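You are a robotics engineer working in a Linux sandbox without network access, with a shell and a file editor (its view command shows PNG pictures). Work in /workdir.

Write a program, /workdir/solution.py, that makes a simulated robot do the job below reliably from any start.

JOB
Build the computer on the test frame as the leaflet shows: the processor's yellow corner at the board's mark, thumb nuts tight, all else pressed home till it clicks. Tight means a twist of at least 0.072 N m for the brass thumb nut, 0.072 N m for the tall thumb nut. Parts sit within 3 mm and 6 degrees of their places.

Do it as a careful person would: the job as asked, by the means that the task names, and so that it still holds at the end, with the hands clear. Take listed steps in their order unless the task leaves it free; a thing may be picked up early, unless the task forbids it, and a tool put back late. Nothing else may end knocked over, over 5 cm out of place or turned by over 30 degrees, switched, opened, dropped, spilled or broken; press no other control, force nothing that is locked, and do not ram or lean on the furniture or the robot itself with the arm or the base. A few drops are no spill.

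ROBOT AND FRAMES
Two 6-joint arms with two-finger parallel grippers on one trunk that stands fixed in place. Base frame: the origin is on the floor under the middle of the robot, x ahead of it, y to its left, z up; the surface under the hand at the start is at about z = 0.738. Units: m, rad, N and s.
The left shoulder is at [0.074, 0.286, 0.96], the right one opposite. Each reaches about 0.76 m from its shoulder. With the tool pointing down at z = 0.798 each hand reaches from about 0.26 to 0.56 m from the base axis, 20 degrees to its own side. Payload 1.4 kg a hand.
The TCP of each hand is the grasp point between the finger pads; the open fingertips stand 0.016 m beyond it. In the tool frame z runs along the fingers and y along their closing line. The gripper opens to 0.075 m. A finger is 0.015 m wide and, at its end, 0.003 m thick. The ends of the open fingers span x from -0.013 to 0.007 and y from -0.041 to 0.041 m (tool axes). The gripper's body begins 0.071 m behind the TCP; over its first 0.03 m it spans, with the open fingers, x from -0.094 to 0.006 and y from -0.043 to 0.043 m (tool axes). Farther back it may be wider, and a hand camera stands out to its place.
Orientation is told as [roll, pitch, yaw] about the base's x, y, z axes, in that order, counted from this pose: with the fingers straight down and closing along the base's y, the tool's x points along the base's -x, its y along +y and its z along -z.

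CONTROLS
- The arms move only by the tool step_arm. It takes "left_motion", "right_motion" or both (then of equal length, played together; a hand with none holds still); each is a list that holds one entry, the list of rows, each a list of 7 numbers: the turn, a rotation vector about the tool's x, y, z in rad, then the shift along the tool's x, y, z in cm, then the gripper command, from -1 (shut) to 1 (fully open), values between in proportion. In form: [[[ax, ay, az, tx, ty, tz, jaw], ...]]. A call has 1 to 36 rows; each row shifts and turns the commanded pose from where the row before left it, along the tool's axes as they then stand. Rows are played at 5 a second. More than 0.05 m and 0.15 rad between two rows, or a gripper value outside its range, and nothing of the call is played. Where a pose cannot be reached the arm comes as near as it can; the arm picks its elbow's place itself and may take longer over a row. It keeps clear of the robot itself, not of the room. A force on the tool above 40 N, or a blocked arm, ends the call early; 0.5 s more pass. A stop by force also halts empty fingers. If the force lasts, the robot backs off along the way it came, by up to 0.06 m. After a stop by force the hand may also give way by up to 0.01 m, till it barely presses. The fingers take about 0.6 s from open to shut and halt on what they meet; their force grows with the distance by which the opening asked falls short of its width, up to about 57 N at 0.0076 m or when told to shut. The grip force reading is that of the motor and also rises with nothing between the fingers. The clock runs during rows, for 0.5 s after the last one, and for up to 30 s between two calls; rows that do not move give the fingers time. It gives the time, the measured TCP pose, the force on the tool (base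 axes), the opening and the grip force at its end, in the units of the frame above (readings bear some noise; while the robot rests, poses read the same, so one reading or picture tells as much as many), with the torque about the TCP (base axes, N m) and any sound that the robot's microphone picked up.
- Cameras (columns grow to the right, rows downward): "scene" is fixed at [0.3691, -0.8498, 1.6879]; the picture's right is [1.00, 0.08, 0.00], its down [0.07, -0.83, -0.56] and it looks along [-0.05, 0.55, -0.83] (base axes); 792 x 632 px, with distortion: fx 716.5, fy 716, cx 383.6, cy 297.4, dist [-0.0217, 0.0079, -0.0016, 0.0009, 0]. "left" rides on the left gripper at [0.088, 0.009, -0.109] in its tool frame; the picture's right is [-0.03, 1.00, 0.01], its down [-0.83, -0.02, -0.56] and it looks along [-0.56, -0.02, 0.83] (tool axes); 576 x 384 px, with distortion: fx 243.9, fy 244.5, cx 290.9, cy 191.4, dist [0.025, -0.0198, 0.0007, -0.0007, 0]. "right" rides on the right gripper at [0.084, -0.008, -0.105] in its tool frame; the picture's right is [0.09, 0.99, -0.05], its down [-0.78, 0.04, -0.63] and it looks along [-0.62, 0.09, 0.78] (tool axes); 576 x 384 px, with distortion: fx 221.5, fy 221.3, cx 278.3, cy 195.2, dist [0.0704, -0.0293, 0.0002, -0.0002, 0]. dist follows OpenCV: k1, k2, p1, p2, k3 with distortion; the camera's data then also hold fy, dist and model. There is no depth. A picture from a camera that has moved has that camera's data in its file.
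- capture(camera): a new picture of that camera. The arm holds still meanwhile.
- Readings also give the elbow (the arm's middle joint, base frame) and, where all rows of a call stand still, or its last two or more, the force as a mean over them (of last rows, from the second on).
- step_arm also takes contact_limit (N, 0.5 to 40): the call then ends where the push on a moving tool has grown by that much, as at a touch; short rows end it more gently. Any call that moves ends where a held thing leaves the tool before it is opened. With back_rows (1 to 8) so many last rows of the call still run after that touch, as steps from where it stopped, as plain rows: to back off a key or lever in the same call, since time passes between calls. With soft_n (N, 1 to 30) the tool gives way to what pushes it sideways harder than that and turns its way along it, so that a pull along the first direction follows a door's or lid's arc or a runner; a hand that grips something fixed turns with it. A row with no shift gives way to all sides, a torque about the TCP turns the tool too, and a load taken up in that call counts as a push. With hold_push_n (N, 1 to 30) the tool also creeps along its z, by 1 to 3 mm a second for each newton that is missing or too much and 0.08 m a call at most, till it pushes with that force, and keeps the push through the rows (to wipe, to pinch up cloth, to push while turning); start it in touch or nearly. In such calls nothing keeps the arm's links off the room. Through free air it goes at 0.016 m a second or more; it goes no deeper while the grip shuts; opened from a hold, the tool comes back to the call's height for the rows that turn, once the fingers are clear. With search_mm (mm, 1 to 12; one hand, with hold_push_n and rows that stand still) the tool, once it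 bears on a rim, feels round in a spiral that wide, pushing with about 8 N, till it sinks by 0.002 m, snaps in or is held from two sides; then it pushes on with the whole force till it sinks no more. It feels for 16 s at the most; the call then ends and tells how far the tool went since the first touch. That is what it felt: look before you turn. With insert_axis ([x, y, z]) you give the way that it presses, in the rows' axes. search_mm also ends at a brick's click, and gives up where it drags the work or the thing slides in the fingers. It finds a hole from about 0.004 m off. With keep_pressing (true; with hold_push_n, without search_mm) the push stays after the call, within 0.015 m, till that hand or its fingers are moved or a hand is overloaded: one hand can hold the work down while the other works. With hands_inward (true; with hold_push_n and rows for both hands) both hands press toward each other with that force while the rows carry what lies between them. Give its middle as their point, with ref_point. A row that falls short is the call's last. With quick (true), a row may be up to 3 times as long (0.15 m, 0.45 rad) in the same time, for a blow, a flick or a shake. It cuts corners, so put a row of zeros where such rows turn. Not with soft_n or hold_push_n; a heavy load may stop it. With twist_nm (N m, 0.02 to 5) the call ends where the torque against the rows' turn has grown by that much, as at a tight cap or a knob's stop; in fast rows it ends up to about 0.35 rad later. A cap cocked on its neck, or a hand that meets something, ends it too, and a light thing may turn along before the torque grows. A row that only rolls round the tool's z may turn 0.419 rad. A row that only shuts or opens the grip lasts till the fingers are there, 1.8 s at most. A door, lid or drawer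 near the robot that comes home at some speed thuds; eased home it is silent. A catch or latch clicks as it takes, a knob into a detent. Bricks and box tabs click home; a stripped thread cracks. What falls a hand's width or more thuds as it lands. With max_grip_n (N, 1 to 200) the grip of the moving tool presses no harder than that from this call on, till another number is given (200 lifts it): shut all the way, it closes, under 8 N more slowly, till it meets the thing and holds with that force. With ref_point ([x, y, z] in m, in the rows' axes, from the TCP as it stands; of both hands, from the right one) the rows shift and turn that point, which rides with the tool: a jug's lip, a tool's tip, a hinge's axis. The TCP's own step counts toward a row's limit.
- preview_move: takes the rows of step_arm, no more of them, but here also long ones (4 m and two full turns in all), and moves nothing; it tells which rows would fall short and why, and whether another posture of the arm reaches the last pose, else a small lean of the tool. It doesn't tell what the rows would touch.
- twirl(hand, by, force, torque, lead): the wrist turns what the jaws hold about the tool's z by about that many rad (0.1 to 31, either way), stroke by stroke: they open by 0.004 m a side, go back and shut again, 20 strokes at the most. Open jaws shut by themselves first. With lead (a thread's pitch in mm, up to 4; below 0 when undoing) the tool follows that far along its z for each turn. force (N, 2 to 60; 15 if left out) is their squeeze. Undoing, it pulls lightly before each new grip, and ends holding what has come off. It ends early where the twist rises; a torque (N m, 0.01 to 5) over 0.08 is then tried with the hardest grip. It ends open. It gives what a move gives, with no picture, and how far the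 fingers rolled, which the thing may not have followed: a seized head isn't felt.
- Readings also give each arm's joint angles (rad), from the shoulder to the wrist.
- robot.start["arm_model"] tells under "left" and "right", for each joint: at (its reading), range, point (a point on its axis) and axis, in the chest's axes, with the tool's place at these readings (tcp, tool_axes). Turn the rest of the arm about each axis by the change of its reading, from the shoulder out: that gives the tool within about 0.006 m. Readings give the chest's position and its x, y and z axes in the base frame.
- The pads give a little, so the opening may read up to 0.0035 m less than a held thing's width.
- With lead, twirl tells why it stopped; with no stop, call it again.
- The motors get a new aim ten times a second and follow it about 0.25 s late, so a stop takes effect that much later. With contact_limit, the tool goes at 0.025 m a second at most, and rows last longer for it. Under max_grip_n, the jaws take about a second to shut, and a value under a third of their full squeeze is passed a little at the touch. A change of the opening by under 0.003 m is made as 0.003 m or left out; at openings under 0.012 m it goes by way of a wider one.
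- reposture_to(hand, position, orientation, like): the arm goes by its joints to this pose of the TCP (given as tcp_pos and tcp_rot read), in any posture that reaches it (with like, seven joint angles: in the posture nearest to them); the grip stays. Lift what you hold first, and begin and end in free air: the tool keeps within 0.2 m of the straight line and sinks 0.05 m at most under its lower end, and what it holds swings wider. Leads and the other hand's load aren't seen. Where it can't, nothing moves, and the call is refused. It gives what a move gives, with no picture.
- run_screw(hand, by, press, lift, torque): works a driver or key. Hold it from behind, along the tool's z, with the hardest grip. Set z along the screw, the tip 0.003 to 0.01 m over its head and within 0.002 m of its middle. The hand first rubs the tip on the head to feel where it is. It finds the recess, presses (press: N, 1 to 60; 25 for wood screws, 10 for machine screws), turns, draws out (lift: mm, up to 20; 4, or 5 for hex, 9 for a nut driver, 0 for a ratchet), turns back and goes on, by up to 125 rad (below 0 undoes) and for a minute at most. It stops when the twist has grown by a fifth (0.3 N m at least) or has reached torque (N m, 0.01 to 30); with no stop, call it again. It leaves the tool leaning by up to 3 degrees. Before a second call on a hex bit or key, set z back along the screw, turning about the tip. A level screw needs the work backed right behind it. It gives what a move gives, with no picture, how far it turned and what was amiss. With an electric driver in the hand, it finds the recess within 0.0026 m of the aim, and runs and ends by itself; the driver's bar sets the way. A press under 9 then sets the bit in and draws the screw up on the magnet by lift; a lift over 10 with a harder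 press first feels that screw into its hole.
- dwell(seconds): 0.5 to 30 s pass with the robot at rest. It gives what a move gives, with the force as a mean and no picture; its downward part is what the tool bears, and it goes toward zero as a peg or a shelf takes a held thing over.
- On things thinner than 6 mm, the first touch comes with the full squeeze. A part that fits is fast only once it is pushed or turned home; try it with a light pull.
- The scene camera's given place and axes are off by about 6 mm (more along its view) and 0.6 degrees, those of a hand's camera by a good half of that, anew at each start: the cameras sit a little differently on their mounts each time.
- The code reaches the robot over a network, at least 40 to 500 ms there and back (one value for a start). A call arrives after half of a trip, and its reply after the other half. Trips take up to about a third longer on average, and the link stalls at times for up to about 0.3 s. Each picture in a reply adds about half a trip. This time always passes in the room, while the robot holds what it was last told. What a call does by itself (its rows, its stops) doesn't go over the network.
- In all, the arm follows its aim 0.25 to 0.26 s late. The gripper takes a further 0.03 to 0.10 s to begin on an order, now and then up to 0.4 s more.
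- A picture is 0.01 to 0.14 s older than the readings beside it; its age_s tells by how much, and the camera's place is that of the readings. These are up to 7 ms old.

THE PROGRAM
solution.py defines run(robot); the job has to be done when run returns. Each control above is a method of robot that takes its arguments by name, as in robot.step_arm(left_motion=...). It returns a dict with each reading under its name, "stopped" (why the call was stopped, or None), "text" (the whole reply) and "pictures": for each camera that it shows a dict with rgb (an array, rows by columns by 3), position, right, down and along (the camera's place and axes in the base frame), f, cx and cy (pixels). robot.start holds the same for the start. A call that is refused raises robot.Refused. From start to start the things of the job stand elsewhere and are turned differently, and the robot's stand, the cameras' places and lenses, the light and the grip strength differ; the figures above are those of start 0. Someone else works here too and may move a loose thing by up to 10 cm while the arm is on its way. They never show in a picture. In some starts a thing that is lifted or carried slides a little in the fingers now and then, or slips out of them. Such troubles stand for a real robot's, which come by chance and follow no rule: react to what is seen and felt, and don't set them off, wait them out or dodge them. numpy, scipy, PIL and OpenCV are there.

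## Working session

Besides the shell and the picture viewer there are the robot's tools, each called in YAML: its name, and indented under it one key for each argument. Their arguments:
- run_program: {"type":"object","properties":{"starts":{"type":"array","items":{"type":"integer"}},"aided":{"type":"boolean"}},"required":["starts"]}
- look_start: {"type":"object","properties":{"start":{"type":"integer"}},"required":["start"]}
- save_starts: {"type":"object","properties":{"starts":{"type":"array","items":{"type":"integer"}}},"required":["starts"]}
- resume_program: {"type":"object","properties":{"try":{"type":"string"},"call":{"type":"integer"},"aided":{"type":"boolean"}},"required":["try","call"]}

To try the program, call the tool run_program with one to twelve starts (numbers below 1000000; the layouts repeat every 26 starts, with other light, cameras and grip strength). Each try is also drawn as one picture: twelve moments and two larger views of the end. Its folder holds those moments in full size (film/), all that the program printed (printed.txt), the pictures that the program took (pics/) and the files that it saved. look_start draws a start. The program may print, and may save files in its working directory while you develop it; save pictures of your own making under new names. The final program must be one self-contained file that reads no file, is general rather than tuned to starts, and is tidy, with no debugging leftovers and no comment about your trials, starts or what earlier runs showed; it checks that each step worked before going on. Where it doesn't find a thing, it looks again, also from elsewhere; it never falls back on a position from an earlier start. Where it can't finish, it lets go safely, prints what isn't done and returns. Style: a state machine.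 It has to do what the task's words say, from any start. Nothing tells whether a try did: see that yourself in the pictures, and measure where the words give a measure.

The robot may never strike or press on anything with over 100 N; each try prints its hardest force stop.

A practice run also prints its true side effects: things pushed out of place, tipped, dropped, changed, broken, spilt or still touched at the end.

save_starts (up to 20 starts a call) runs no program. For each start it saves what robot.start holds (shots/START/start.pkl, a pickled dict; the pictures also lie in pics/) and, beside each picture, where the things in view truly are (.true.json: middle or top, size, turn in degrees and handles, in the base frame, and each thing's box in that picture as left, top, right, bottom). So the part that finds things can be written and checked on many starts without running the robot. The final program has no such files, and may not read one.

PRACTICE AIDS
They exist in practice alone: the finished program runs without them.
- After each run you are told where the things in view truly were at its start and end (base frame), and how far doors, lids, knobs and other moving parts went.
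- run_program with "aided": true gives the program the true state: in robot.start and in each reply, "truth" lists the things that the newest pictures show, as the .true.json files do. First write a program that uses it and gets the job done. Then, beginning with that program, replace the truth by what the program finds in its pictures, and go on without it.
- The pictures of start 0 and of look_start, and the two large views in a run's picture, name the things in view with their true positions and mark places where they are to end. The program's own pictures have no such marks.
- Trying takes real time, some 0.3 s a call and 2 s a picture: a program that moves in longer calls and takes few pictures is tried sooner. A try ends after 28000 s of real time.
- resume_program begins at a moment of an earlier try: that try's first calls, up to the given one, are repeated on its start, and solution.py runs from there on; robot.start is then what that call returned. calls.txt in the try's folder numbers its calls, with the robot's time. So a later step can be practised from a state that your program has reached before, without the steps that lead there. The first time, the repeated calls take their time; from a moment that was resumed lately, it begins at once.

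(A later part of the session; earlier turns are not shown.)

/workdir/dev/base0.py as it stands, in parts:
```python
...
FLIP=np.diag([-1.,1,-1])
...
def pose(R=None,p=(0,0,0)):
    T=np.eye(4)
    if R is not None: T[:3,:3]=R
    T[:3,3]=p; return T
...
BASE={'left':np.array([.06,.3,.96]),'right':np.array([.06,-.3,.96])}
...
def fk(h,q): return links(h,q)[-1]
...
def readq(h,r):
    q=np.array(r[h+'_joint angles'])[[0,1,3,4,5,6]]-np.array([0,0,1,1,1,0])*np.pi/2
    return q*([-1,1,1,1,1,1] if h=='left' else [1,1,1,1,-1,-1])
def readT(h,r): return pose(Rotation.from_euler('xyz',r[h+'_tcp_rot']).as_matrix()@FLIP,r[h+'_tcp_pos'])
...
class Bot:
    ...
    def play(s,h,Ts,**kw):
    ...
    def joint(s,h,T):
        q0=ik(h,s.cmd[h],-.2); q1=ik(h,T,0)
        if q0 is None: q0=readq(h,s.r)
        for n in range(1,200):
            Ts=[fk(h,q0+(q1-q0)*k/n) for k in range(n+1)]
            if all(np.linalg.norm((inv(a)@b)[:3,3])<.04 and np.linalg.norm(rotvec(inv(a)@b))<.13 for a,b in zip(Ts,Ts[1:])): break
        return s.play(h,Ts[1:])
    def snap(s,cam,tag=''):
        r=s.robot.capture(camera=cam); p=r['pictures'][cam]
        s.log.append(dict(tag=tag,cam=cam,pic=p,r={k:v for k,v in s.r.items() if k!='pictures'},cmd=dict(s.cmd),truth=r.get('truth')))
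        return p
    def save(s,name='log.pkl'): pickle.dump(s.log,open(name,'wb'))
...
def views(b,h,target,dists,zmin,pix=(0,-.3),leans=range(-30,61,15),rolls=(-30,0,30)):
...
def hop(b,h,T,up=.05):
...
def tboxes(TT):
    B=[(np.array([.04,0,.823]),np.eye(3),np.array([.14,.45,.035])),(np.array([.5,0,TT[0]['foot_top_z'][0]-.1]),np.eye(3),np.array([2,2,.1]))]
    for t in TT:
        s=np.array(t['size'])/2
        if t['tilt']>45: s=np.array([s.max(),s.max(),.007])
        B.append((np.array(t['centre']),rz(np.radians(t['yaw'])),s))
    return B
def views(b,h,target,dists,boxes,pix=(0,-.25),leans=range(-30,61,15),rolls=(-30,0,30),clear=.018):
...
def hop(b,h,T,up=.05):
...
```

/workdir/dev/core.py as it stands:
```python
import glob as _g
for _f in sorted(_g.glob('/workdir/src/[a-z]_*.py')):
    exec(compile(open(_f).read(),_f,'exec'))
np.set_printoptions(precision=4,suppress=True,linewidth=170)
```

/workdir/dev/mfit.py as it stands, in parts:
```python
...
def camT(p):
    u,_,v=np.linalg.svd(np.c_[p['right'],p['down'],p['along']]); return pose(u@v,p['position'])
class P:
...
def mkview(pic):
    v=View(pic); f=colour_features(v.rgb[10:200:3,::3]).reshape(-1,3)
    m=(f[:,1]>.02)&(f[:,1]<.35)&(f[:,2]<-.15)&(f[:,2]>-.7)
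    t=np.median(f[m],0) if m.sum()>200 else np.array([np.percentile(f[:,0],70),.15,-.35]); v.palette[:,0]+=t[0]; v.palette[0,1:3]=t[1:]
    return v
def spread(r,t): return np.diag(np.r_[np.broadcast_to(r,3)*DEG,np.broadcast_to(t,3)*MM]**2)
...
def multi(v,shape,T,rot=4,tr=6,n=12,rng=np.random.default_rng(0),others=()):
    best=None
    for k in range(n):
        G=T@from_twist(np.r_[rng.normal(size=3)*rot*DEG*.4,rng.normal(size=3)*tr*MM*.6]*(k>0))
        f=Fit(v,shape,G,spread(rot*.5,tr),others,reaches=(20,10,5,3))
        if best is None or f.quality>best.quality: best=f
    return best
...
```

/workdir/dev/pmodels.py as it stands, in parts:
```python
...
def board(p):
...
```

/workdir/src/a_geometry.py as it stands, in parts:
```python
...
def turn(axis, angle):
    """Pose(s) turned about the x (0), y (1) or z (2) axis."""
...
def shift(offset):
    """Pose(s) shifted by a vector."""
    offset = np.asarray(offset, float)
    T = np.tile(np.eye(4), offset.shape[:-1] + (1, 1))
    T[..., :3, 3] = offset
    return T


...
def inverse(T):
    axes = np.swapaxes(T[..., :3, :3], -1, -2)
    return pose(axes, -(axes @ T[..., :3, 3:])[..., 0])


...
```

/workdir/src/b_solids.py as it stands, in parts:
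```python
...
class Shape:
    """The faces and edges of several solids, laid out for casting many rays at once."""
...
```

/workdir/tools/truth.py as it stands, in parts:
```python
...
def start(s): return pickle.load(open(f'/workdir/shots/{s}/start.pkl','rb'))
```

```bash
cd /workdir && cat dev/pmodels.py dev/mfit.py /tmp/fb.py; cat tools/*.py
```

```text
"""parametric models for dimension fitting; p(name, default)"""
from core import *
def walls(x,y,hx,hy,ix,iy,z,m):
    return [box(about(x,hx),(y+iy,y+hy),z,m),box(about(x,hx),(y-hy,y-iy),z,m),box((x-hx,x-ix),about(y,iy),z,m),box((x+ix,x+hx),about(y,iy),z,m)]
def board(p):
    t=p('t',1.6); e=.04
    S=[box(85,85,(0,t),'green')]
    ix,iy,iz=(p('io_x0',-43),p('io_x1',43)),(p('io_y0',63),p('io_y1',83)),p('io_z',31.6)
    S+=[box(ix,iy,(t,iz-e),'mirror'),box(ix,iy,(iz-e,iz),'steel')]
    for k in range(7):
        a=(p('cap_x',-4)+p('cap_dx',10.5)*(k-3),p('cap_y',50),p('cap_r',3.15))
        S+=[rod(*a,(t,p('cap_z',8.6)),'steel',10)]
    cx,cy,h=p('cx',-4),p('cy',10),p('sock_h',24); z=p('sock_z',4.6); zb=p('br_z',7.2); bl=p('br_l',13); bi=p('br_i',20.5)
    S+=[box(about(cx,h),about(cy,h),(t,z),'white'),box(about(cx,p('gold',17)),about(cy,p('gold',17)),(z,z+e),'yellow')]
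    for a in(-1,1):
        for b in(-1,1):
            S+=[box((cx+a*bl,cx+a*h),(cy+b*bi,cy+b*h),(z,zb),'white'),box((cx+a*bi,cx+a*h),(cy+b*bl,cy+b*bi),(z,zb),'white')]
        S+=[rod(cx+a*p('post',45),cy,p('post_r',3.5),(t,p('post_z',14)),'black'),rod(cx+a*p('post',45),cy,1.5,(p('post_z',14),p('stud_z',26)),'steel',8)]
    S+=[box(about(p('ssd_x',69),p('ssd_hx',3)),about(p('ssd_y',14),p('ssd_hy',15)),(t,p('ssd_z',5.6)),'white')]
    x,y,z=p('card_x',-73),p('card_y',0),p('card_z',8.6)
    S+=[box(about(x,p('card_hx',3.75)),about(y,p('card_hy',23.5)),(t,z),'white'),box(about(x,p('card_ix',1)),about(y,p('card_iy',20.5)),(z,z+e),'black')]
    for y in (p('ram_y0',-38),p('ram_y1',-62)):
        S+=[box(about(p('ram_x',0),p('ram_hx',69)),about(y,p('ram_hy',3.5)),(t,p('ram_z',7.6)),'black')]
    x,y,z=p('usb_x',1),p('usb_y',-79.5),p('usb_z',13.6)
    X,Y=about(x,p('usb_hx',7.5)),about(y,p('usb_hy',4))
    S+=[box(X,Y,(t,z-e),'mirror'),box(X,Y,(z-e,z),'steel'),box(about(x,p('usb_ix',6.2)),about(y,p('usb_iy',2.5)),(z,z+e),'blue')]
    x,y,l=p('tri_x',-37),p('tri_y',-22),p('tri_l',9)
    S+=[prism([(x,y),(x+l,y),(x,y+l)],(t,t+e),'yellow')]
    for k,(x,y) in enumerate([(-78.7,-80),(78.7,-80),(78.7,75),(-78.7,52)]):
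        S+=[rod(p(f'hx{k}',x),p(f'hy{k}',y),p('hole_r',2),(t,t+e),'table',10)]
    return S
def frame(p):
    z0,z1=p('z0',4),p('z1',10); e=.04
    S=[box(105,p('hy',100),(z0,z1),'slate'),box(about(p('sx',0),p('shx',40)),(p('sy0',88),p('sy1',96)),(z1,z1+e),'yellow')]
    for k,(x,y) in enumerate([(-78.7,-80),(78.7,-80),(78.7,75),(-78.7,52)]):
        x,y=p(f'hx{k}',x),p(f'hy{k}',y)
        S+=[rod(x,y,p('r',3.3),(z1,p('z2',24)),'brass',12),rod(x,y,p('rs',1.5),(p('z2',24),p('z3',34)),'steel',8),rod(x,y,(p('rs',1.5),.5),(p('z3',34),p('z4',37)),'steel',8)]
    for a in(-1,1):
        for b in(-1,1): S+=[rod(a*p('fx',90),b*p('fy',85),p('fr',9),(0,z0),'black')]
    return S
def nut(p,L,m,hl):
    return [rod(0,0,p('fr',5.7),(0,p('fz',2)),m),rod(0,0,p('wr',4.2),(p('fz',2),p('hz',L-hl)),m),rod(0,0,p('hr',6.5),(p('hz',L-hl),L),m)]
def brass(p): return nut(p,20,'brass',11)
def tall(p): return nut(p,36,'black',12)
def cpu(p):
    t,h,z=p('t',1.6),p('h',16.5),p('z',4.4); l=p('l',9); c=p('c',16)
    return [box(20,20,(0,t),'green'),box(h,h,(t,z-.04),'mirror'),box(h,h,(z-.04,z),'steel'),prism([(-c,-c),(-c+l,-c),(-c,-c+l)],(z,z+.04),'yellow')]
def cpu_on(p):
    return cpu(p)+[box(p('bh',25),p('bh',25),(p('b0',-11.5),p('b1',-9.5)),'black'),box(p('ph',14),p('ph',14),(p('b1',-9.5),0),'black')]
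def ssd(p):
    z0,z1,z2=p('z0',3),p('z1',4.4),p('z2',7); hx,hy=p('hx',10),p('hy',28); w=p('fw',.8)
    return [box(p('cx',5),p('cy',17),(0,z0),'black'),box(p('px',11),30,(z0,z1),'green'),box(hx,hy,(z1,z2),'copper')]+[box(about((hx-w)*k/2,w),hy,(z2,p('z3',15)),'copper') for k in range(-2,3)]
def sink(p):
    z0,z1=p('z0',0),p('z1',29); e0,e1=p('e0',4),p('e1',6)
    S=[box(30,p('hy',30),(z0,z1),'steel')]
    for a in(-1,1):
        S+=[box((a*30,a*p('ex',53)),p('ey',7),(e0,e1),'steel'),rod(a*p('hole',45),0,p('hr',2),(e1,e1+.04),'black',10)]
        for b in(-1,1): S+=[rod(a*p('pin',25),b*p('pin',25),(1.6,1),(z1,p('z2',36)),'steel',8)]
    return S
def fan(p):
    z=p('z',15)
    S=[box(30,30,(0,z),'black'),rod(0,0,p('hub',10),(z-1,z+.04),'copper',16)]
    return S
def guard(p):
    z=(p('z0',5),p('z1',10)); i=p('i',27); c=p('c',21)
    S=walls(0,0,30,30,i,i,z,'white')
    zr=(p('zr0',7),p('zr1',10))
    S+=[box(p('sp',1),i,zr,'white'),box(i,p('sp',1),zr,'white')]
    for a in(-1,1):
        for b in(-1,1): S+=[box((a*c,a*i),(b*c,b*i),z,'white'),rod(a*p('pin',25),b*p('pin',25),(.9,1.5),(0,z[0]),'white',6)]
    return S
def ram(p):
    t=p('t',.65); z0=p('z0',7)
    return [box(66.7,t,(0,p('z1',31)),'green'),box(p('hx',64.5),p('hy',3.5),(z0,p('z2',33.2)),'red'),
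      box((-p('gx',65),p('nx',8.5)-1.2),t+.04,(.1,p('gz',3.5)),'yellow'),box((p('nx',8.5)+1.2,p('gx',65)),t+.04,(.1,p('gz',3.5)),'yellow'),
      box((p('l0',-58),p('l1',-18)),(-p('hy',3.5)-.04,-p('hy',3.5)),(p('lz0',12),p('lz1',27)),'white')]
def stick(p):
    return [box(6,2.25,(0,12),'steel'),box(p('hx',8.5),p('hy',4),(12,52),'yellow')]
def card(p):
    t=p('t',.8); z0=p('z0',7); 
    return [box(t,(p('y0',-34),p('y0',-34)+68),(z0,p('z1',46)),'blue'),box(t,(-p('ty',20),p('ny',-8)-1),(0,z0),'blue'),box(t,(p('ny',-8)+1,p('ty',20)),(0,z0),'blue'),
      box(t+.04,(-p('ty',20)+.7,p('ny',-8)-1.7),(.3,p('gz',5)),'yellow'),box(t+.04,(p('ny',-8)+1.7,p('ty',20)-.7),(.3,p('gz',5)),'yellow'),
      box((p('cx0',-4),p('cx1',4)),(p('cy0',-18),p('cy1',4)),(p('cz0',20),p('cz1',40)),'black'),
      box((p('jx',-8),-t),(p('jy0',17),p('jy1',35)),(p('jz0',16),p('jz1',32)),'steel')]
def tray(p):
    z=p('z',3)
    S=[box(p('hx',75),(p('y0',-62),p('y1',28)),(0,z),'grey')]
    for y in(-16.5,16.5): S+=[box(p('rx',70),about(y,p('ry',3.5)),(z,p('rz',9)),'grey')]
    S+=[box(about(p('cx',35),p('chx',24)),about(p('cy',-46),p('chy',3.5)),(z,p('cz',9)),'grey')]
    S+=[box(about(p('ux',-35),p('uhx',9)),about(p('uy',-46),p('uhy',5)),(z,p('uz',13)),'grey')]
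    return S
import sys; sys.path[:0]=['/workdir/dev','/workdir/tools']
from core import *
import pmodels, pickle, json, os
from mont import mont
def camT(p):
    u,_,v=np.linalg.svd(np.c_[p['right'],p['down'],p['along']]); return pose(u@v,p['position'])
class P:
    def __init__(s,v=None): s.v=dict(v or {})
    def __call__(s,k,d): return s.v.setdefault(k,float(d))
def mkview(pic):
    v=View(pic); f=colour_features(v.rgb[10:200:3,::3]).reshape(-1,3)
    m=(f[:,1]>.02)&(f[:,1]<.35)&(f[:,2]<-.15)&(f[:,2]>-.7)
    t=np.median(f[m],0) if m.sum()>200 else np.array([np.percentile(f[:,0],70),.15,-.35]); v.palette[:,0]+=t[0]; v.palette[0,1:3]=t[1:]
    return v
def spread(r,t): return np.diag(np.r_[np.broadcast_to(r,3)*DEG,np.broadcast_to(t,3)*MM]**2)
def overlay(v,shape,T,size=320,others=(),pad=1.1):
    o=Outline(v,shape,T,others,2,1500)
    U=np.clip(v.project(apply(T,shape.corners)),0,v.size); c=(U.min(0)+U.max(0))/2; r=max((U.max(0)-U.min(0)).max()/2*pad+5,12); s=size/2/r
    M=np.array([[s,0,size/2-s*c[0]],[0,s,size/2-s*c[1]]])
    im=cv2.warpAffine(np.clip(v.rgb[:,:,::-1],0,255),M,(size,size),flags=cv2.INTER_CUBIC); im=(255*(np.clip(im,0,255)/255)**.7).astype(np.uint8)
    if len(o.points):
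      miss,sure=o.pull(T,.8)
      for u,k in zip(o.pixels,sure): cv2.circle(im,tuple(((u*s+M[:,2])*16).astype(int)),10,(255,255,0) if k>.4 else (255,0,255),-1,cv2.LINE_AA,4)
    return im
def multi(v,shape,T,rot=4,tr=6,n=12,rng=np.random.default_rng(0),others=()):
    best=None
    for k in range(n):
        G=T@from_twist(np.r_[rng.normal(size=3)*rot*DEG*.4,rng.normal(size=3)*tr*MM*.6]*(k>0))
        f=Fit(v,shape,G,spread(rot*.5,tr),others,reaches=(20,10,5,3))
        if best is None or f.quality>best.quality: best=f
    return best
def bundle(fn,p,obs,fixed=(),iters=(4,3,3,2,2,2),psig=2.):
    """obs: list of [view,T,T0]"""
    fn(p); names=[k for k in p.v if k not in fixed]; p0=np.array([p.v[k] for k in names])
    for reach in iters:
        sh=Shape(fn(p)); D=[]
        for k in names:
            q=P(p.v); q.v[k]+=.01; D.append((np.array([s.corners[[a,b]] for s in fn(q) for a,b,*_ in s.edges()])-sh.ends)/.01)
        D=np.array(D); n=len(names); H=np.eye(n)/psig**2; g=(p0-np.array([p.v[k] for k in names]))/psig**2; back=[]
        for ob in obs:
            v,T=ob[:2]; f=Fit(v,sh,T,spread(2,5),reaches=(reach,)); T=ob[1]=f.pose
            o=Outline(v,sh,T,(),reach,1500)
            if len(o.points)<10: continue
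            miss,sure=o.pull(T,max(.7,reach*.4)); J=o.motion(T); w=o.weights(sure)
            dP=D[:,o.edge,0]*(1-o.along)[:,None]+D[:,o.edge,1]*o.along[:,None]
            K=(dP*J[:,3:]).sum(-1).T
            A=(J.T*w)@J+np.linalg.inv(spread(5,10)); B=(J.T*w)@K; a=(J.T*w)@miss
            H+=(K.T*w)@K-B.T@np.linalg.solve(A,B); g+=(K.T*w)@miss-B.T@np.linalg.solve(A,a); back.append((ob,A,B,a))
        d=np.linalg.solve(H,g)
        for k,x in zip(names,d): p.v[k]+=x
        for ob,A,B,a in back: ob[1]=ob[1]@from_twist(np.linalg.solve(A,a-B@d))
    sd=np.sqrt(np.diag(np.linalg.inv(H)))
    print('  '.join(f'{k}={p.v[k]:.2f}({s:.2f})' for k,s in zip(names,sd)))
    return Shape(fn(p))
def logs():
    return pickle.load(open('/workdir/runs/006_start23/log.pkl','rb'))[:-1]+pickle.load(open('/workdir/runs/007_start23/log.pkl','rb'))[:-1]
import sys; sys.path[:0]=['/workdir/dev']
from mfit import *
import time
L=logs(); p=P(); sh=Shape(pmodels.board(p)); W=shift((.554,.351,.734))@turn(2,7*DEG)
obs=[]
for i in list(range(6,18))+list(range(96+6,96+14)):
    v=mkview(L[i]['pic']); v.valid[200:]=False; t=time.time()
    f=multi(v,sh,inverse(camT(L[i]['pic']))@W,n=5); print(i,round(f.quality,2),len(f.outline.points),round(time.time()-t,2),end='; ')
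    obs.append([v,f.pose,i])
sh=bundle(pmodels.board,p,obs)
pickle.dump((p.v,[(o[2],o[1]) for o in obs]),open('/tmp/board.pkl','wb'))
mont([overlay(o[0],sh,o[1],380) for o in obs[::2]],'v/a.png',5)
import sys; sys.path[:0]=['dev','tools']
from base0 import *
from truth import *
from mont import mont
import cv2, itertools
def proj(p,P):
    T=inv(camT(p)); K=np.array([[p['f'],0,p['cx']],[0,p['fy'],p['cy']],[0,0,1]])
    return cv2.projectPoints(np.array(P,float),rotvec(T),T[:3,3],K,np.array(p['dist']))[0][:,0]
def box(im,p,T,lo,hi,col,sc=1):
    C=np.array(list(itertools.product(*zip(lo,hi))))@T[:3,:3].T+T[:3,3]
    for i in range(8):
        for b in (1,2,4):
            if not i&b:
                U=proj(p,np.linspace(C[i],C[i|b],10)); cv2.polylines(im,[((U+.5)*sc*16-8).astype(np.int32)],False,col,1,cv2.LINE_AA,4)
if __name__=='__main__':
  ims=[]
  for s in (0,6,10,24):
    d=start(s); p=d['pictures']['scene']; im=(255*(p['rgb'][:,:,::-1]/255.)**.6).astype(np.uint8).copy()
    box(im,p,np.eye(4),(-.04,-.4,.853),(.16,.4,.893),(0,255,255))
    for h in BASE:
        L=links(h,readq(h,d)); U=proj(p,[T[:3,3] for T in L]); cv2.polylines(im,[U.astype(np.int32)],False,(0,0,255),1)
    ims.append(im)
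  mont(ims,'v/a.png',2)
def ray(p,uv):
    K=np.array([[p['f'],0,p['cx']],[0,p['fy'],p['cy']],[0,0,1]])
    n=cv2.undistortPoints(np.array([[uv]],float),K,np.array(p['dist']))[0,0]; T=camT(p); d=T[:3,:3]@np.r_[n,1]; return T[:3,3],d/np.linalg.norm(d)
def tri(obs):
    A=0;b=0;R=[ray(p,uv) for p,uv in obs]
    for o,d in R: M=np.eye(3)-np.outer(d,d); A=A+M; b=b+M@o
    x=np.linalg.solve(A,b); return x,[round(np.linalg.norm(np.cross(x-o,d)),4) for o,d in R]
import sys,pickle,cv2,numpy as np
sys.path.insert(0,'/workdir/tools')
from mont import mont
L=pickle.load(open(sys.argv[1],'rb'))
idx=eval(sys.argv[2]); cols=int(sys.argv[3]); sc=float(sys.argv[4]); crop=eval(sys.argv[5]) if len(sys.argv)>5 else None
ims=[]
for i in idx:
    im=L[i]['pic']['rgb'][:,:,::-1].copy()
    if crop: im=im[crop[1]:crop[3],crop[0]:crop[2]]
    im=cv2.resize(im,None,fx=sc,fy=sc,interpolation=cv2.INTER_CUBIC)
    im=(255*(im/255.)**.75).astype(np.uint8)
    cv2.putText(im,str(i),(5,20),0,.7,(0,255,255),2); ims.append(im)
mont(ims,'/workdir/v/a.png',cols)
import sys,cv2,numpy as np
def mont(files,out,cols=3,scale=1.0,crop=None):
    ims=[]
    for f in files:
        im=cv2.imread(f) if isinstance(f,str) else f
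        if crop: im=im[crop[1]:crop[3],crop[0]:crop[2]]
        if scale!=1: im=cv2.resize(im,None,fx=scale,fy=scale,interpolation=cv2.INTER_CUBIC if scale>1 else cv2.INTER_AREA)
        ims.append(im)
    h=max(i.shape[0] for i in ims);w=max(i.shape[1] for i in ims)
    rows=(len(ims)+cols-1)//cols
    M=np.zeros((rows*h,cols*w,3),np.uint8)
    for k,i in enumerate(ims):
        M[k//cols*h:k//cols*h+i.shape[0],k%cols*w:k%cols*w+i.shape[1]]=i
    cv2.imwrite(out,M)
if __name__=='__main__':
    mont(sys.argv[4:],sys.argv[1],int(sys.argv[2]),float(sys.argv[3]))
import sys; sys.path[:0]=['/workdir/dev','/workdir/tools']
from draw import *
def ortho(p,T,z,half,res,C=None,grid=10):
    xs=np.arange(-half,half,res); X,Y=np.meshgrid(xs,-xs)
    P=np.c_[X.ravel(),Y.ravel(),np.full(X.size,z)]*1e-3@T[:3,:3].T+T[:3,3]
    if C is not None: p=dict(p,position=C[:3,3],right=C[:3,0],down=C[:3,1],along=C[:3,2])
    U=proj(p,P).reshape(*X.shape,2).astype(np.float32)
    im=cv2.remap(p['rgb'][:,:,::-1],U[...,0],U[...,1],cv2.INTER_CUBIC)
    im=(255*(im/255.)**.7).astype(np.uint8); ov=im.copy()
    for g in range(-int(half)//grid*grid,int(half)+1,grid):
        a=int(round((g+half)/res)); cv2.line(ov,(a,0),(a,9999),(255,255,255),1); cv2.line(ov,(0,a),(9999,a),(255,255,255),1)
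    im=cv2.addWeighted(im,.75,ov,.25,0)
    for g in range(-int(half)//grid*grid,int(half)+1,grid):
        a=int(round((g+half)/res)); cv2.putText(im,str(g),(a-10,12),0,.35,(0,255,255)); cv2.putText(im,str(-g),(0,a+4),0,.35,(0,255,255))
    return im
def pnp(p,P,U):
    K=np.array([[p['f'],0,p['cx']],[0,p['fy'],p['cy']],[0,0,1]])
    ok,r,t=cv2.solvePnP(np.array(P,float)*1e-3,np.array(U,float),K,np.array(p['dist']),flags=cv2.SOLVEPNP_SQPNP)
    return inv(pose(cv2.Rodrigues(r)[0],t[:,0]))
import json,pickle
def truth(s):
    T={}
    for c in ['scene','left','right']:
        for t in json.load(open(f'/workdir/shots/{s}/pics/000_{c}.true.json'))['things']:
            T[(t['name'],tuple(t['centre']))]=t
    return [T[k] for k in sorted(T)]
def start(s): return pickle.load(open(f'/workdir/shots/{s}/start.pkl','rb'))
```

View /workdir/start0/pics/000_scene.png

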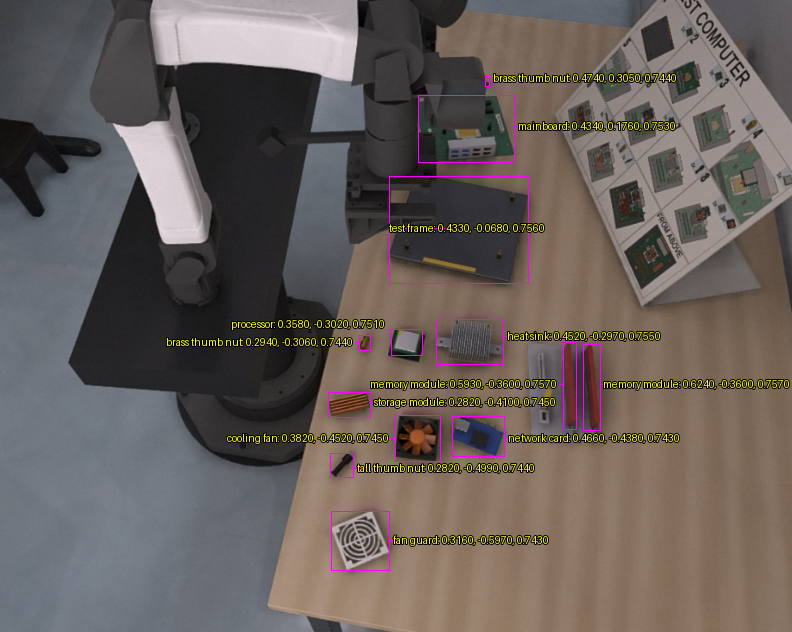

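```bash
cd /workdir && cat shots/0/pics/000_scene.true.json | head -c 2500; ls runs/008_start0 runs/008_start0/pics | head -30; python3 - <<'E'
import pickle
d=pickle.load(open('/workdir/shots/0/start.pkl','rb'))
print(d.keys()); print(d['text'])
E
```

```text
{"time_s": 0.0, "things": [{"name": "test frame", "centre": [0.433, -0.068, 0.756], "size": [0.199, 0.189, 0.035], "yaw": 169.0, "tilt": 0, "foot_top_z": [0.738, 0.773], "box": [389, 176, 528, 283]}, {"name": "mainboard", "centre": [0.434, 0.176, 0.753], "size": [0.161, 0.161, 0.03], "yaw": -168.0, "tilt": 0, "foot_top_z": [0.738, 0.768], "box": [418, 95, 514, 162]}, {"name": "processor", "centre": [0.358, -0.302, 0.751], "size": [0.038, 0.038, 0.004], "yaw": -99.0, "tilt": 0, "foot_top_z": [0.749, 0.753], "box": [391, 329, 422, 355]}, {"name": "heat sink", "centre": [0.452, -0.297, 0.755], "size": [0.1, 0.057, 0.034], "yaw": -5.0, "tilt": 0, "foot_top_z": [0.738, 0.772], "box": [436, 319, 503, 364]}, {"name": "brass thumb nut", "centre": [0.326, 0.064, 0.744], "size": [0.012, 0.012, 0.019], "yaw": 63.0, "tilt": 90, "foot_top_z": [0.738, 0.75]}, {"name": "brass thumb nut", "centre": [0.294, -0.306, 0.744], "size": [0.012, 0.012, 0.019], "yaw": 75.0, "tilt": 90, "foot_top_z": [0.738, 0.75], "box": [359, 335, 370, 350]}, {"name": "brass thumb nut", "centre": [0.389, 0.335, 0.744], "size": [0.012, 0.012, 0.019], "yaw": -174.0, "tilt": 90, "foot_top_z": [0.738, 0.75]}, {"name": "brass thumb nut", "centre": [0.474, 0.305, 0.744], "size": [0.012, 0.012, 0.019], "yaw": 100.0, "tilt": 90, "foot_top_z": [0.738, 0.75], "box": [485, 76, 489, 86]}, {"name": "storage module", "centre": [0.282, -0.41, 0.745], "size": [0.021, 0.057, 0.014], "yaw": -71.0, "tilt": 0, "foot_top_z": [0.738, 0.752], "box": [328, 392, 370, 417]}, {"name":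 "tall thumb nut", "centre": [0.32, 0.138, 0.744], "size": [0.012, 0.012, 0.034], "yaw": -120.0, "tilt": 88, "foot_top_z": [0.737, 0.751]}, {"name": "tall thumb nut", "centre": [0.282, -0.499, 0.744], "size": [0.012, 0.012, 0.034], "yaw": -125.0, "tilt": 88, "foot_top_z": [0.737, 0.751], "box": [330, 453, 353, 477]}, {"name": "cooling fan", "centre": [0.382, -0.452, 0.745], "size": [0.057, 0.057, 0.014], "yaw": -2.0, "tilt": 0, "foot_top_z": [0.738, 0.752], "box": [395, 415, 440, 461]}, {"name": "fan guard", "centre": [0.316, -0.597, 0.743], "size": [0.057, 0.057, 0.009], "yaw": -63.0, "tilt": 0, "foot_top_z": [0.738, 0.748], "box": [331, 511, 389, 570]}, {"name": "memory module", "centre": [0.593, -0.36, 0.757], "size": [0.126, 0.007, 0.031], "yaw": 90.0, "tilt": 3, "foot_top_z": [0.742, 0.773], "box": [563, 342, 576, 429]}, {"name": "memory module", "centre": [0.624, -0.36, 0.757], "size": [0.126, 0.007, 0.031], "yaw": 90.0, "tilt": 3, "footruns/008_start0:
calls.txt
film
film.png
pics
printed.txt
solution.py

runs/008_start0/pics:
000_left.json
000_left.png
000_right.json
000_right.png
000_scene.json
000_scene.png
001_left.json
001_left.png
002_right.json
002_right.png
008_left.json
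008_left.png
dict_keys(['stopped', 'text', 'clock', 'left_tcp_pos', 'left_tcp_rot', 'left_force', 'left_ft_torque', 'left_opening', 'left_gripper_force', 'left_joint angles', 'left_elbow', 'right_tcp_pos', 'right_tcp_rot', 'right_force', 'right_ft_torque', 'right_opening', 'right_gripper_force', 'right_joint angles', 'right_elbow', 'chest position', 'chest axes', 'pictures', 'arm_model'])
clock: 0.0
left_tcp_pos: [0.2712, 0.043, 0.9604]
left_tcp_rot: [-0.004, -0.012, -0.005]
left_force: [-0.6, 0.5, 0.4]
left_ft_torque: [0.01, -0.03, 0.0]
left_opening: 0.0752
left_gripper_force: 0.1
left_joint angles: [0.792, 0.337, 0.0, 1.504, 1.288, 1.576, 0.785]
left_elbow: [0.1358, 0.2241, 1.2089]
right_tcp_pos: [0.2865, -0.2713, 1.0083]
right_tcp_rot: [0.009, -0.003, 0.0]
right_force: [0.8, -0.6, -0.1]
right_ft_torque: [0.0, 0.01, 0.0]
right_opening: 0.0752
right_gripper_force: 0.0
right_joint angles: [0.101, 0.0, 0.0, 1.714, 1.424, 1.562, 0.101]
right_elbow: [0.08, -0.2982, 1.224]
chest position: [-0.0001, 0.0, 0.9599]
chest axes: [[1.0, -0.0005, 0.0], [0.0005, 1.0, 0.0], [0.0, 0.0, 1.0]]
```

```bash
cd /workdir && cat > solution.py <<'E'
import sys; sys.path[:0]=['/workdir/dev','/workdir/tools']
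from base0 import *
def run(robot):
    b=Bot(robot); rng=np.random.default_rng(1)
    TT=robot.start['truth']; B=tboxes(TT); h='left'
    c=np.array([t for t in TT if t['name']=='mainboard'][0]['centre'])
    b.joint('right',pose(FLIP,(.3,-.4,1.0)))
    V=[]
    for d in (.17,.22,.28,.35): V+=views(b,h,c,[d],B,leans=range(-30,46,15),clear=.04)
    V=[v for v in V if v[1][2]<-.45 and np.hypot(*(v[0][:2,3]-BASE[h][:2]))<np.hypot(*(c[:2]-BASE[h][:2]))+.05]
    try:
      for k in range(50):
        v=V[rng.integers(len(V))]
        if not hop(b,h,v[0],.03): continue
        b.snap(h,'a')
        if k%4==0:
            for s in (1,-1):
                b.play(h,[fk(h,v[3]+s*a) for a in (.015,.03,.045,.045,.03,.015,0,0)]); b.snap(h,'b')
    except Exception as e: print(e)
    b.save(); print('\n'*2000)
E
```

```text
(no output)
```

run_program:
  starts: [23,0,6]
  aided: true

```text
start 23: the program ran to its end; ended at 246 s after 255 calls; force stops 0; side effects: none; picture: runs/009_start23/film.png
truly, at the start (base frame, m): test frame middle [0.469, 0.077, 0.752], turned -2.0 degrees; mainboard middle [0.554, 0.351, 0.75], turned 7.0 degrees; processor middle [0.398, -0.119, 0.748], turned 99.0 degrees; heat sink middle [0.715, -0.247, 0.752], turned 69.0 degrees; brass thumb nut middle [0.338, 0.227, 0.74], turned 171.0 degrees; brass thumb nut middle [0.403, 0.423, 0.74], turned -65.0 degrees; brass thumb nut middle [0.342, -0.202, 0.74], turned 95.0 degrees; brass thumb nut middle [0.513, 0.463, 0.74], turned -157.0 degrees; storage module middle [0.41, -0.397, 0.741], turned 39.0 degrees; tall thumb nut middle [0.404, -0.252, 0.74], turned 62.0 degrees; tall thumb nut middle [0.363, 0.347, 0.74], turned -6.0 degrees; cooling fan middle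 [0.31, -0.298, 0.741], turned -76.0 degrees; fan guard middle [0.429, -0.326, 0.739], turned 144.0 degrees; memory module middle [0.553, -0.212, 0.754], turned 79.0 degrees; memory module middle [0.605, -0.218, 0.754], turned -113.0 degrees; network card middle [0.496, -0.064, 0.739], turned -23.0 degrees
truly, at the end (base frame, m): test frame middle [0.469, 0.077, 0.752], turned -2.0 degrees; mainboard middle [0.554, 0.351, 0.75], turned 7.0 degrees; processor middle [0.398, -0.119, 0.748], turned 99.0 degrees; heat sink middle [0.715, -0.247, 0.752], turned 69.0 degrees; brass thumb nut middle [0.338, 0.227, 0.74], turned 171.0 degrees; brass thumb nut middle [0.403, 0.423, 0.74], turned -65.0 degrees; brass thumb nut middle [0.342, -0.202, 0.74], turned 95.0 degrees; brass thumb nut middle [0.513, 0.463, 0.74], turned -157.0 degrees; storage module middle [0.41, -0.397, 0.741], turned 39.0 degrees; tall thumb nut middle [0.404, -0.252, 0.74], turned 62.0 degrees; tall thumb nut middle [0.363, 0.347, 0.74], turned -6.0 degrees; cooling fan middle [0.31, -0.298, 0.741], turned -76.0 degrees; fan guard middle [0.429, -0.326, 0.739], turned 144.0 degrees; memory module middle [0.553, -0.212, 0.754], turned 79.0 degrees; memory module middle [0.605, -0.218, 0.754], turned -113.0 degrees; network card middle [0.496, -0.064, 0.739], turned -23.0 degrees

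start 0: the program ran to its end; ended at 242 s after 255 calls; force stops 0; side effects: none; picture: runs/009_start0/film.png
truly, at the start (base frame, m): test frame middle [0.433, -0.068, 0.756], turned 169.0 degrees; mainboard middle [0.434, 0.176, 0.753], turned -168.0 degrees; processor middle [0.358, -0.302, 0.751], turned -99.0 degrees; heat sink middle [0.452, -0.297, 0.755], turned -5.0 degrees; brass thumb nut middle [0.326, 0.064, 0.744], turned 63.0 degrees; brass thumb nut middle [0.294, -0.306, 0.744], turned 75.0 degrees; brass thumb nut middle [0.389, 0.335, 0.744], turned -174.0 degrees; brass thumb nut middle [0.474, 0.305, 0.744], turned 100.0 degrees; storage module middle [0.282, -0.41, 0.745], turned -71.0 degrees; tall thumb nut middle [0.32, 0.138, 0.744], turned -120.0 degrees; tall thumb nut middle [0.282, -0.499, 0.744], turned -125.0 degrees; cooling fan middle [0.382, -0.452, 0.745], turned -2.0 degrees; fan guard middle [0.316, -0.597, 0.743], turned -63.0 degrees; memory module middle [0.593, -0.36, 0.757], turned 90.0 degrees; memory module middle [0.624, -0.36, 0.757], turned 90.0 degrees; network card middle [0.466, -0.438, 0.743], turned -18.0 degrees
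truly, at the end (base frame, m): test frame middle [0.433, -0.068, 0.756], turned 169.0 degrees; mainboard middle [0.434, 0.176, 0.753], turned -168.0 degrees; processor middle [0.358, -0.302, 0.751], turned -99.0 degrees; heat sink middle [0.452, -0.297, 0.755], turned -5.0 degrees; brass thumb nut middle [0.326, 0.064, 0.744], turned 63.0 degrees; brass thumb nut middle [0.294, -0.306, 0.744], turned 75.0 degrees; brass thumb nut middle [0.389, 0.335, 0.744], turned -174.0 degrees; brass thumb nut middle [0.474, 0.305, 0.744], turned 100.0 degrees; storage module middle [0.282, -0.41, 0.745], turned -71.0 degrees; tall thumb nut middle [0.32, 0.138, 0.744], turned -120.0 degrees; tall thumb nut middle [0.282, -0.499, 0.744], turned -125.0 degrees; cooling fan middle [0.382, -0.452, 0.745], turned -2.0 degrees; fan guard middle [0.316, -0.597, 0.743], turned -63.0 degrees; memory module middle [0.593, -0.36, 0.757], turned 90.0 degrees; memory module middle [0.624, -0.36, 0.757], turned 90.0 degrees; network card middle [0.466, -0.438, 0.743], turned -18.0 degrees

start 6: the program ran to its end; ended at 289 s after 255 calls; force stops 0; side effects: none; picture: runs/009_start6/film.png
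truly, at the start (base frame, m): test frame middle [0.456, 0.007, 0.766], turned 38.0 degrees; mainboard middle [0.498, 0.291, 0.764], turned -114.0 degrees; processor middle [0.409, -0.463, 0.761], turned -84.0 degrees; heat sink middle [0.68, -0.316, 0.766], turned -75.0 degrees; brass thumb nut middle [0.338, 0.143, 0.755], turned -166.0 degrees; brass thumb nut middle [0.375, 0.195, 0.755], turned -108.0 degrees; brass thumb nut middle [0.367, 0.291, 0.755], turned 96.0 degrees; brass thumb nut middle [0.215, -0.322, 0.755], turned 112.0 degrees; storage module middle [0.282, -0.407, 0.756], turned 78.0 degrees; tall thumb nut middle [0.252, -0.331, 0.755], turned 63.0 degrees; tall thumb nut middle [0.532, 0.425, 0.755], turned -149.0 degrees; cooling fan middle [0.37, -0.136, 0.756], turned -22.0 degrees; fan guard middle [0.281, -0.183, 0.754], turned -59.0 degrees; memory module middle [0.531, -0.258, 0.768], turned -108.0 degrees; memory module middle [0.561, -0.268, 0.768], turned 72.0 degrees; network card middle [0.418, -0.3, 0.753], turned 33.0 degrees
truly, at the end (base frame, m): test frame middle [0.456, 0.007, 0.766], turned 38.0 degrees; mainboard middle [0.498, 0.291, 0.764], turned -114.0 degrees; processor middle [0.409, -0.463, 0.761], turned -84.0 degrees; heat sink middle [0.68, -0.316, 0.766], turned -75.0 degrees; brass thumb nut middle [0.338, 0.143, 0.755], turned -166.0 degrees; brass thumb nut middle [0.375, 0.195, 0.755], turned -108.0 degrees; brass thumb nut middle [0.367, 0.291, 0.755], turned 96.0 degrees; brass thumb nut middle [0.215, -0.322, 0.755], turned 112.0 degrees; storage module middle [0.282, -0.407, 0.756], turned 78.0 degrees; tall thumb nut middle [0.252, -0.331, 0.755], turned 63.0 degrees; tall thumb nut middle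 [0.532, 0.425, 0.755], turned -149.0 degrees; cooling fan middle [0.37, -0.136, 0.756], turned -22.0 degrees; fan guard middle [0.281, -0.183, 0.754], turned -59.0 degrees; memory module middle [0.531, -0.258, 0.768], turned -108.0 degrees; memory module middle [0.561, -0.268, 0.768], turned 72.0 degrees; network card middle [0.418, -0.3, 0.753], turned 33.0 degrees
```

```bash
cd /workdir && mkdir -p data && cp /tmp/board.pkl data/ && cat > /tmp/cal1.py <<'E'
import sys; sys.path[:0]=['/workdir/dev']
from mfit import *
import time, base0
pv,_=pickle.load(open('/workdir/data/board.pkl','rb')); print({k:round(v,2) for k,v in pv.items()})
sh=Shape(pmodels.board(P(pv)))
for s in (23,0,6):
    L=pickle.load(open(f'runs/009_start{s}/log.pkl','rb'))
    t=[t for t in L[0]['truth'] if t['name']=='mainboard'][0]; sc=t['size'][0]/.17; print(s,t,sc)
    W=shift((*t['centre'][:2],t['foot_top_z'][0]))@turn(2,t['yaw']*DEG)
    out=[];corr=np.eye(4);ims=[]
    for i,l in enumerate(L):
        v=mkview(l['pic']); v.valid[210:]=False
        G0=inverse(camT(l['pic']))@W; G0[:3,3]/=sc
        f=multi(v,sh,corr@G0,n=3)
        if f.quality<.5: f=multi(v,sh,G0,n=20,tr=10)
        if f.quality>.5: corr=pose(f.pose[:3,:3]@G0[:3,:3].T,np.zeros(3))
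        f=Fit(v,sh,f.pose,spread(3,10),reaches=(3,2,2))
        print(i,round(f.quality,2),end='; ')
        out.append(dict(T=f.pose,H=f.information,q=base0.readq('left',l['r']),Tr=base0.readT('left',l['r']),C=camT(l['pic']),cmd=l['cmd']['left'],quality=f.quality,tag=l['tag'],F=l['r']['left_force'],M=l['r']['left_ft_torque']))
    pickle.dump((W,sc,out),open(f'data/cal{s}.pkl','wb')); print()
E
time python3 /tmp/cal1.py
```

```text
{'t': np.float64(1.51), 'io_x0': np.float64(-44.5), 'io_x1': np.float64(44.94), 'io_y0': np.float64(63.52), 'io_y1': np.float64(84.93), 'io_z': np.float64(31.1), 'cap_x': np.float64(-4.27), 'cap_dx': np.float64(10.55), 'cap_y': np.float64(52.18), 'cap_r': np.float64(2.54), 'cap_z': np.float64(7.46), 'cx': np.float64(-4.87), 'cy': np.float64(12.03), 'sock_h': np.float64(23.39), 'sock_z': np.float64(4.41), 'br_z': np.float64(7.06), 'br_l': np.float64(13.09), 'br_i': np.float64(20.61), 'gold': np.float64(17.03), 'post': np.float64(45.12), 'post_r': np.float64(3.98), 'post_z': np.float64(12.44), 'stud_z': np.float64(24.3), 'ssd_x': np.float64(68.42), 'ssd_hx': np.float64(2.8), 'ssd_y': np.float64(15.98), 'ssd_hy': np.float64(14.87), 'ssd_z': np.float64(6.27), 'card_x': np.float64(-73.03), 'card_y': np.float64(1.99), 'card_z': np.float64(8.38), 'card_hx': np.float64(3.68), 'card_hy': np.float64(23.18), 'card_ix': np.float64(1.03), 'card_iy': np.float64(20.47), 'ram_y0': np.float64(-36.01), 'ram_y1': np.float64(-60.02), 'ram_x': np.float64(0.13), 'ram_hx': np.float64(68.25), 'ram_hy': np.float64(3.77), 'ram_z': np.float64(8.27), 'usb_x': np.float64(0.15), 'usb_y': np.float64(-78.06), 'usb_z': np.float64(13.32), 'usb_hx': np.float64(7.79), 'usb_hy': np.float64(3.99), 'usb_ix': np.float64(6.32), 'usb_iy': np.float64(2.53), 'tri_x': np.float64(-36.87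), 'tri_y': np.float64(-19.97), 'tri_l': np.float64(9.08), 'hx0': np.float64(-77.94), 'hy0': np.float64(-77.93), 'hole_r': np.float64(1.87), 'hx1': np.float64(77.76), 'hy1': np.float64(-78.01), 'hx2': np.float64(77.93), 'hy2': np.float64(77.89), 'hx3': np.float64(-78.02), 'hy3': np.float64(55.78)}
23 {'name': 'mainboard', 'centre': [0.554, 0.351, 0.75], 'size': [0.17, 0.17, 0.032], 'yaw': 7.0, 'tilt': 0, 'foot_top_z': [0.734, 0.765]} 1.0
0 0.76; 1 0.76; 2 0.75; 3 0.74; 4 0.73; 5 0.75; 6 0.74; 7 0.75; 8 0.75; 9 0.75; 10 0.75; 11 0.76; 12 0.73; 13 0.75; 14 0.74; 15 0.77; 16 0.73; 17 0.75; 18 0.72; 19 0.72; 20 0.74; 21 0.73; 22 0.7; 23 0.74; 24 0.76; 25 0.75; 26 0.76; 27 0.78; 28 0.75; 29 0.7; 30 0.74; 31 0.73; 32 0.75; 33 0.72; 34 0.72; 35 0.74; 36 0.74; 37 0.73; 38 0.75; 39 0.74; 40 0.77; 41 0.73; 42 0.75; 43 0.75; 44 0.75; 45 0.75; 46 0.74; 47 0.77; 48 0.76; 49 0.76; 50 0.75; 51 0.73; 52 0.73; 53 0.69; 54 0.75; 55 0.75; 56 0.74; 57 0.77; 58 0.74; 59 0.8; 60 0.7; 61 0.71; 62 0.7; 63 0.73; 64 0.77; 65 0.75; 66 0.73; 67 0.75; 68 0.74; 69 0.76; 70 0.75; 71 0.78; 72 0.73; 73 0.74; 74 0.73; 75 0.71; 
0 {'name': 'mainboard', 'centre': [0.434, 0.176, 0.753], 'size': [0.161, 0.161, 0.03], 'yaw': -168.0, 'tilt': 0, 'foot_top_z': [0.738, 0.768]} 0.9470588235294117
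0 0.61; 1 0.62; 2 0.63; 3 0.61; 4 0.65; 5 0.64; 6 0.67; 7 0.68; 8 0.69; 9 0.63; 10 0.64; 11 0.61; 12 0.65; 13 0.65; 14 0.65; 15 0.63; 16 0.61; 17 0.63; 18 0.62; 19 0.62; 20 0.62; 21 0.61; 22 0.61; 23 0.6; 24 0.59; 25 0.59; 26 0.6; 27 0.58; 28 0.62; 29 0.65; 30 0.61; 31 0.62; 32 0.61; 33 0.66; 34 0.63; 35 0.62; 36 0.63; 37 0.61; 38 0.62; 39 0.64; 40 0.63; 41 0.68; 42 0.63; 43 0.63; 44 0.63; 45 0.65; 46 0.63; 47 0.64; 48 0.63; 49 0.65; 50 0.64; 51 0.59; 52 0.58; 53 0.58; 54 0.65; 55 0.65; 56 0.64; 57 0.62; 58 0.62; 59 0.62; 60 0.61; 61 0.53; 62 0.61; 63 0.66; 64 0.61; 65 0.62; 66 0.65; 67 0.66; 68 0.65; 69 0.64; 70 0.61; 71 0.65; 72 0.65; 73 0.66; 74 0.66; 75 0.62; 
6 {'name': 'mainboard', 'centre': [0.498, 0.291, 0.764], 'size': [0.16, 0.16, 0.03], 'yaw': -114.0, 'tilt': 0, 'foot_top_z': [0.749, 0.779]} 0.9411764705882353
0 0.75; 1 0.75; 2 0.76; 3 0.69; 4 0.73; 5 0.71; 6 0.71; 7 0.69; 8 0.71; 9 0.72; 10 0.78; 11 0.68; 12 0.69; 13 0.68; 14 0.7; 15 0.71; 16 0.77; 17 0.69; 18 0.76; 19 0.75; 20 0.74; 21 0.77; 22 0.7; 23 0.71; 24 0.7; 25 0.67; 26 0.72; 27 0.7; 28 0.72; 29 0.64; 30 0.78; 31 0.78; 32 0.77; 33 0.72; 34 0.73; 35 0.69; 36 0.71; 37 0.71; 38 0.71; 39 0.71; 40 0.67; 41 0.72; 42 0.72; 43 0.72; 44 0.73; 45 0.71; 46 0.7; 47 0.72; 48 0.75; 49 0.74; 50 0.75; 51 0.7; 52 0.73; 53 0.7; 54 0.78; 55 0.78; 56 0.78; 57 0.73; 58 0.68; 59 0.69; 60 0.71; 61 0.68; 62 0.72; 63 0.72; 64 0.75; 65 0.72; 66 0.75; 67 0.74; 68 0.75; 69 0.7; 70 0.74; 71 0.74; 72 0.75; 73 0.74; 74 0.73; 75 0.7; 
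real	0m31.375s
user	1m0.057s
sys	0m0.185s
```

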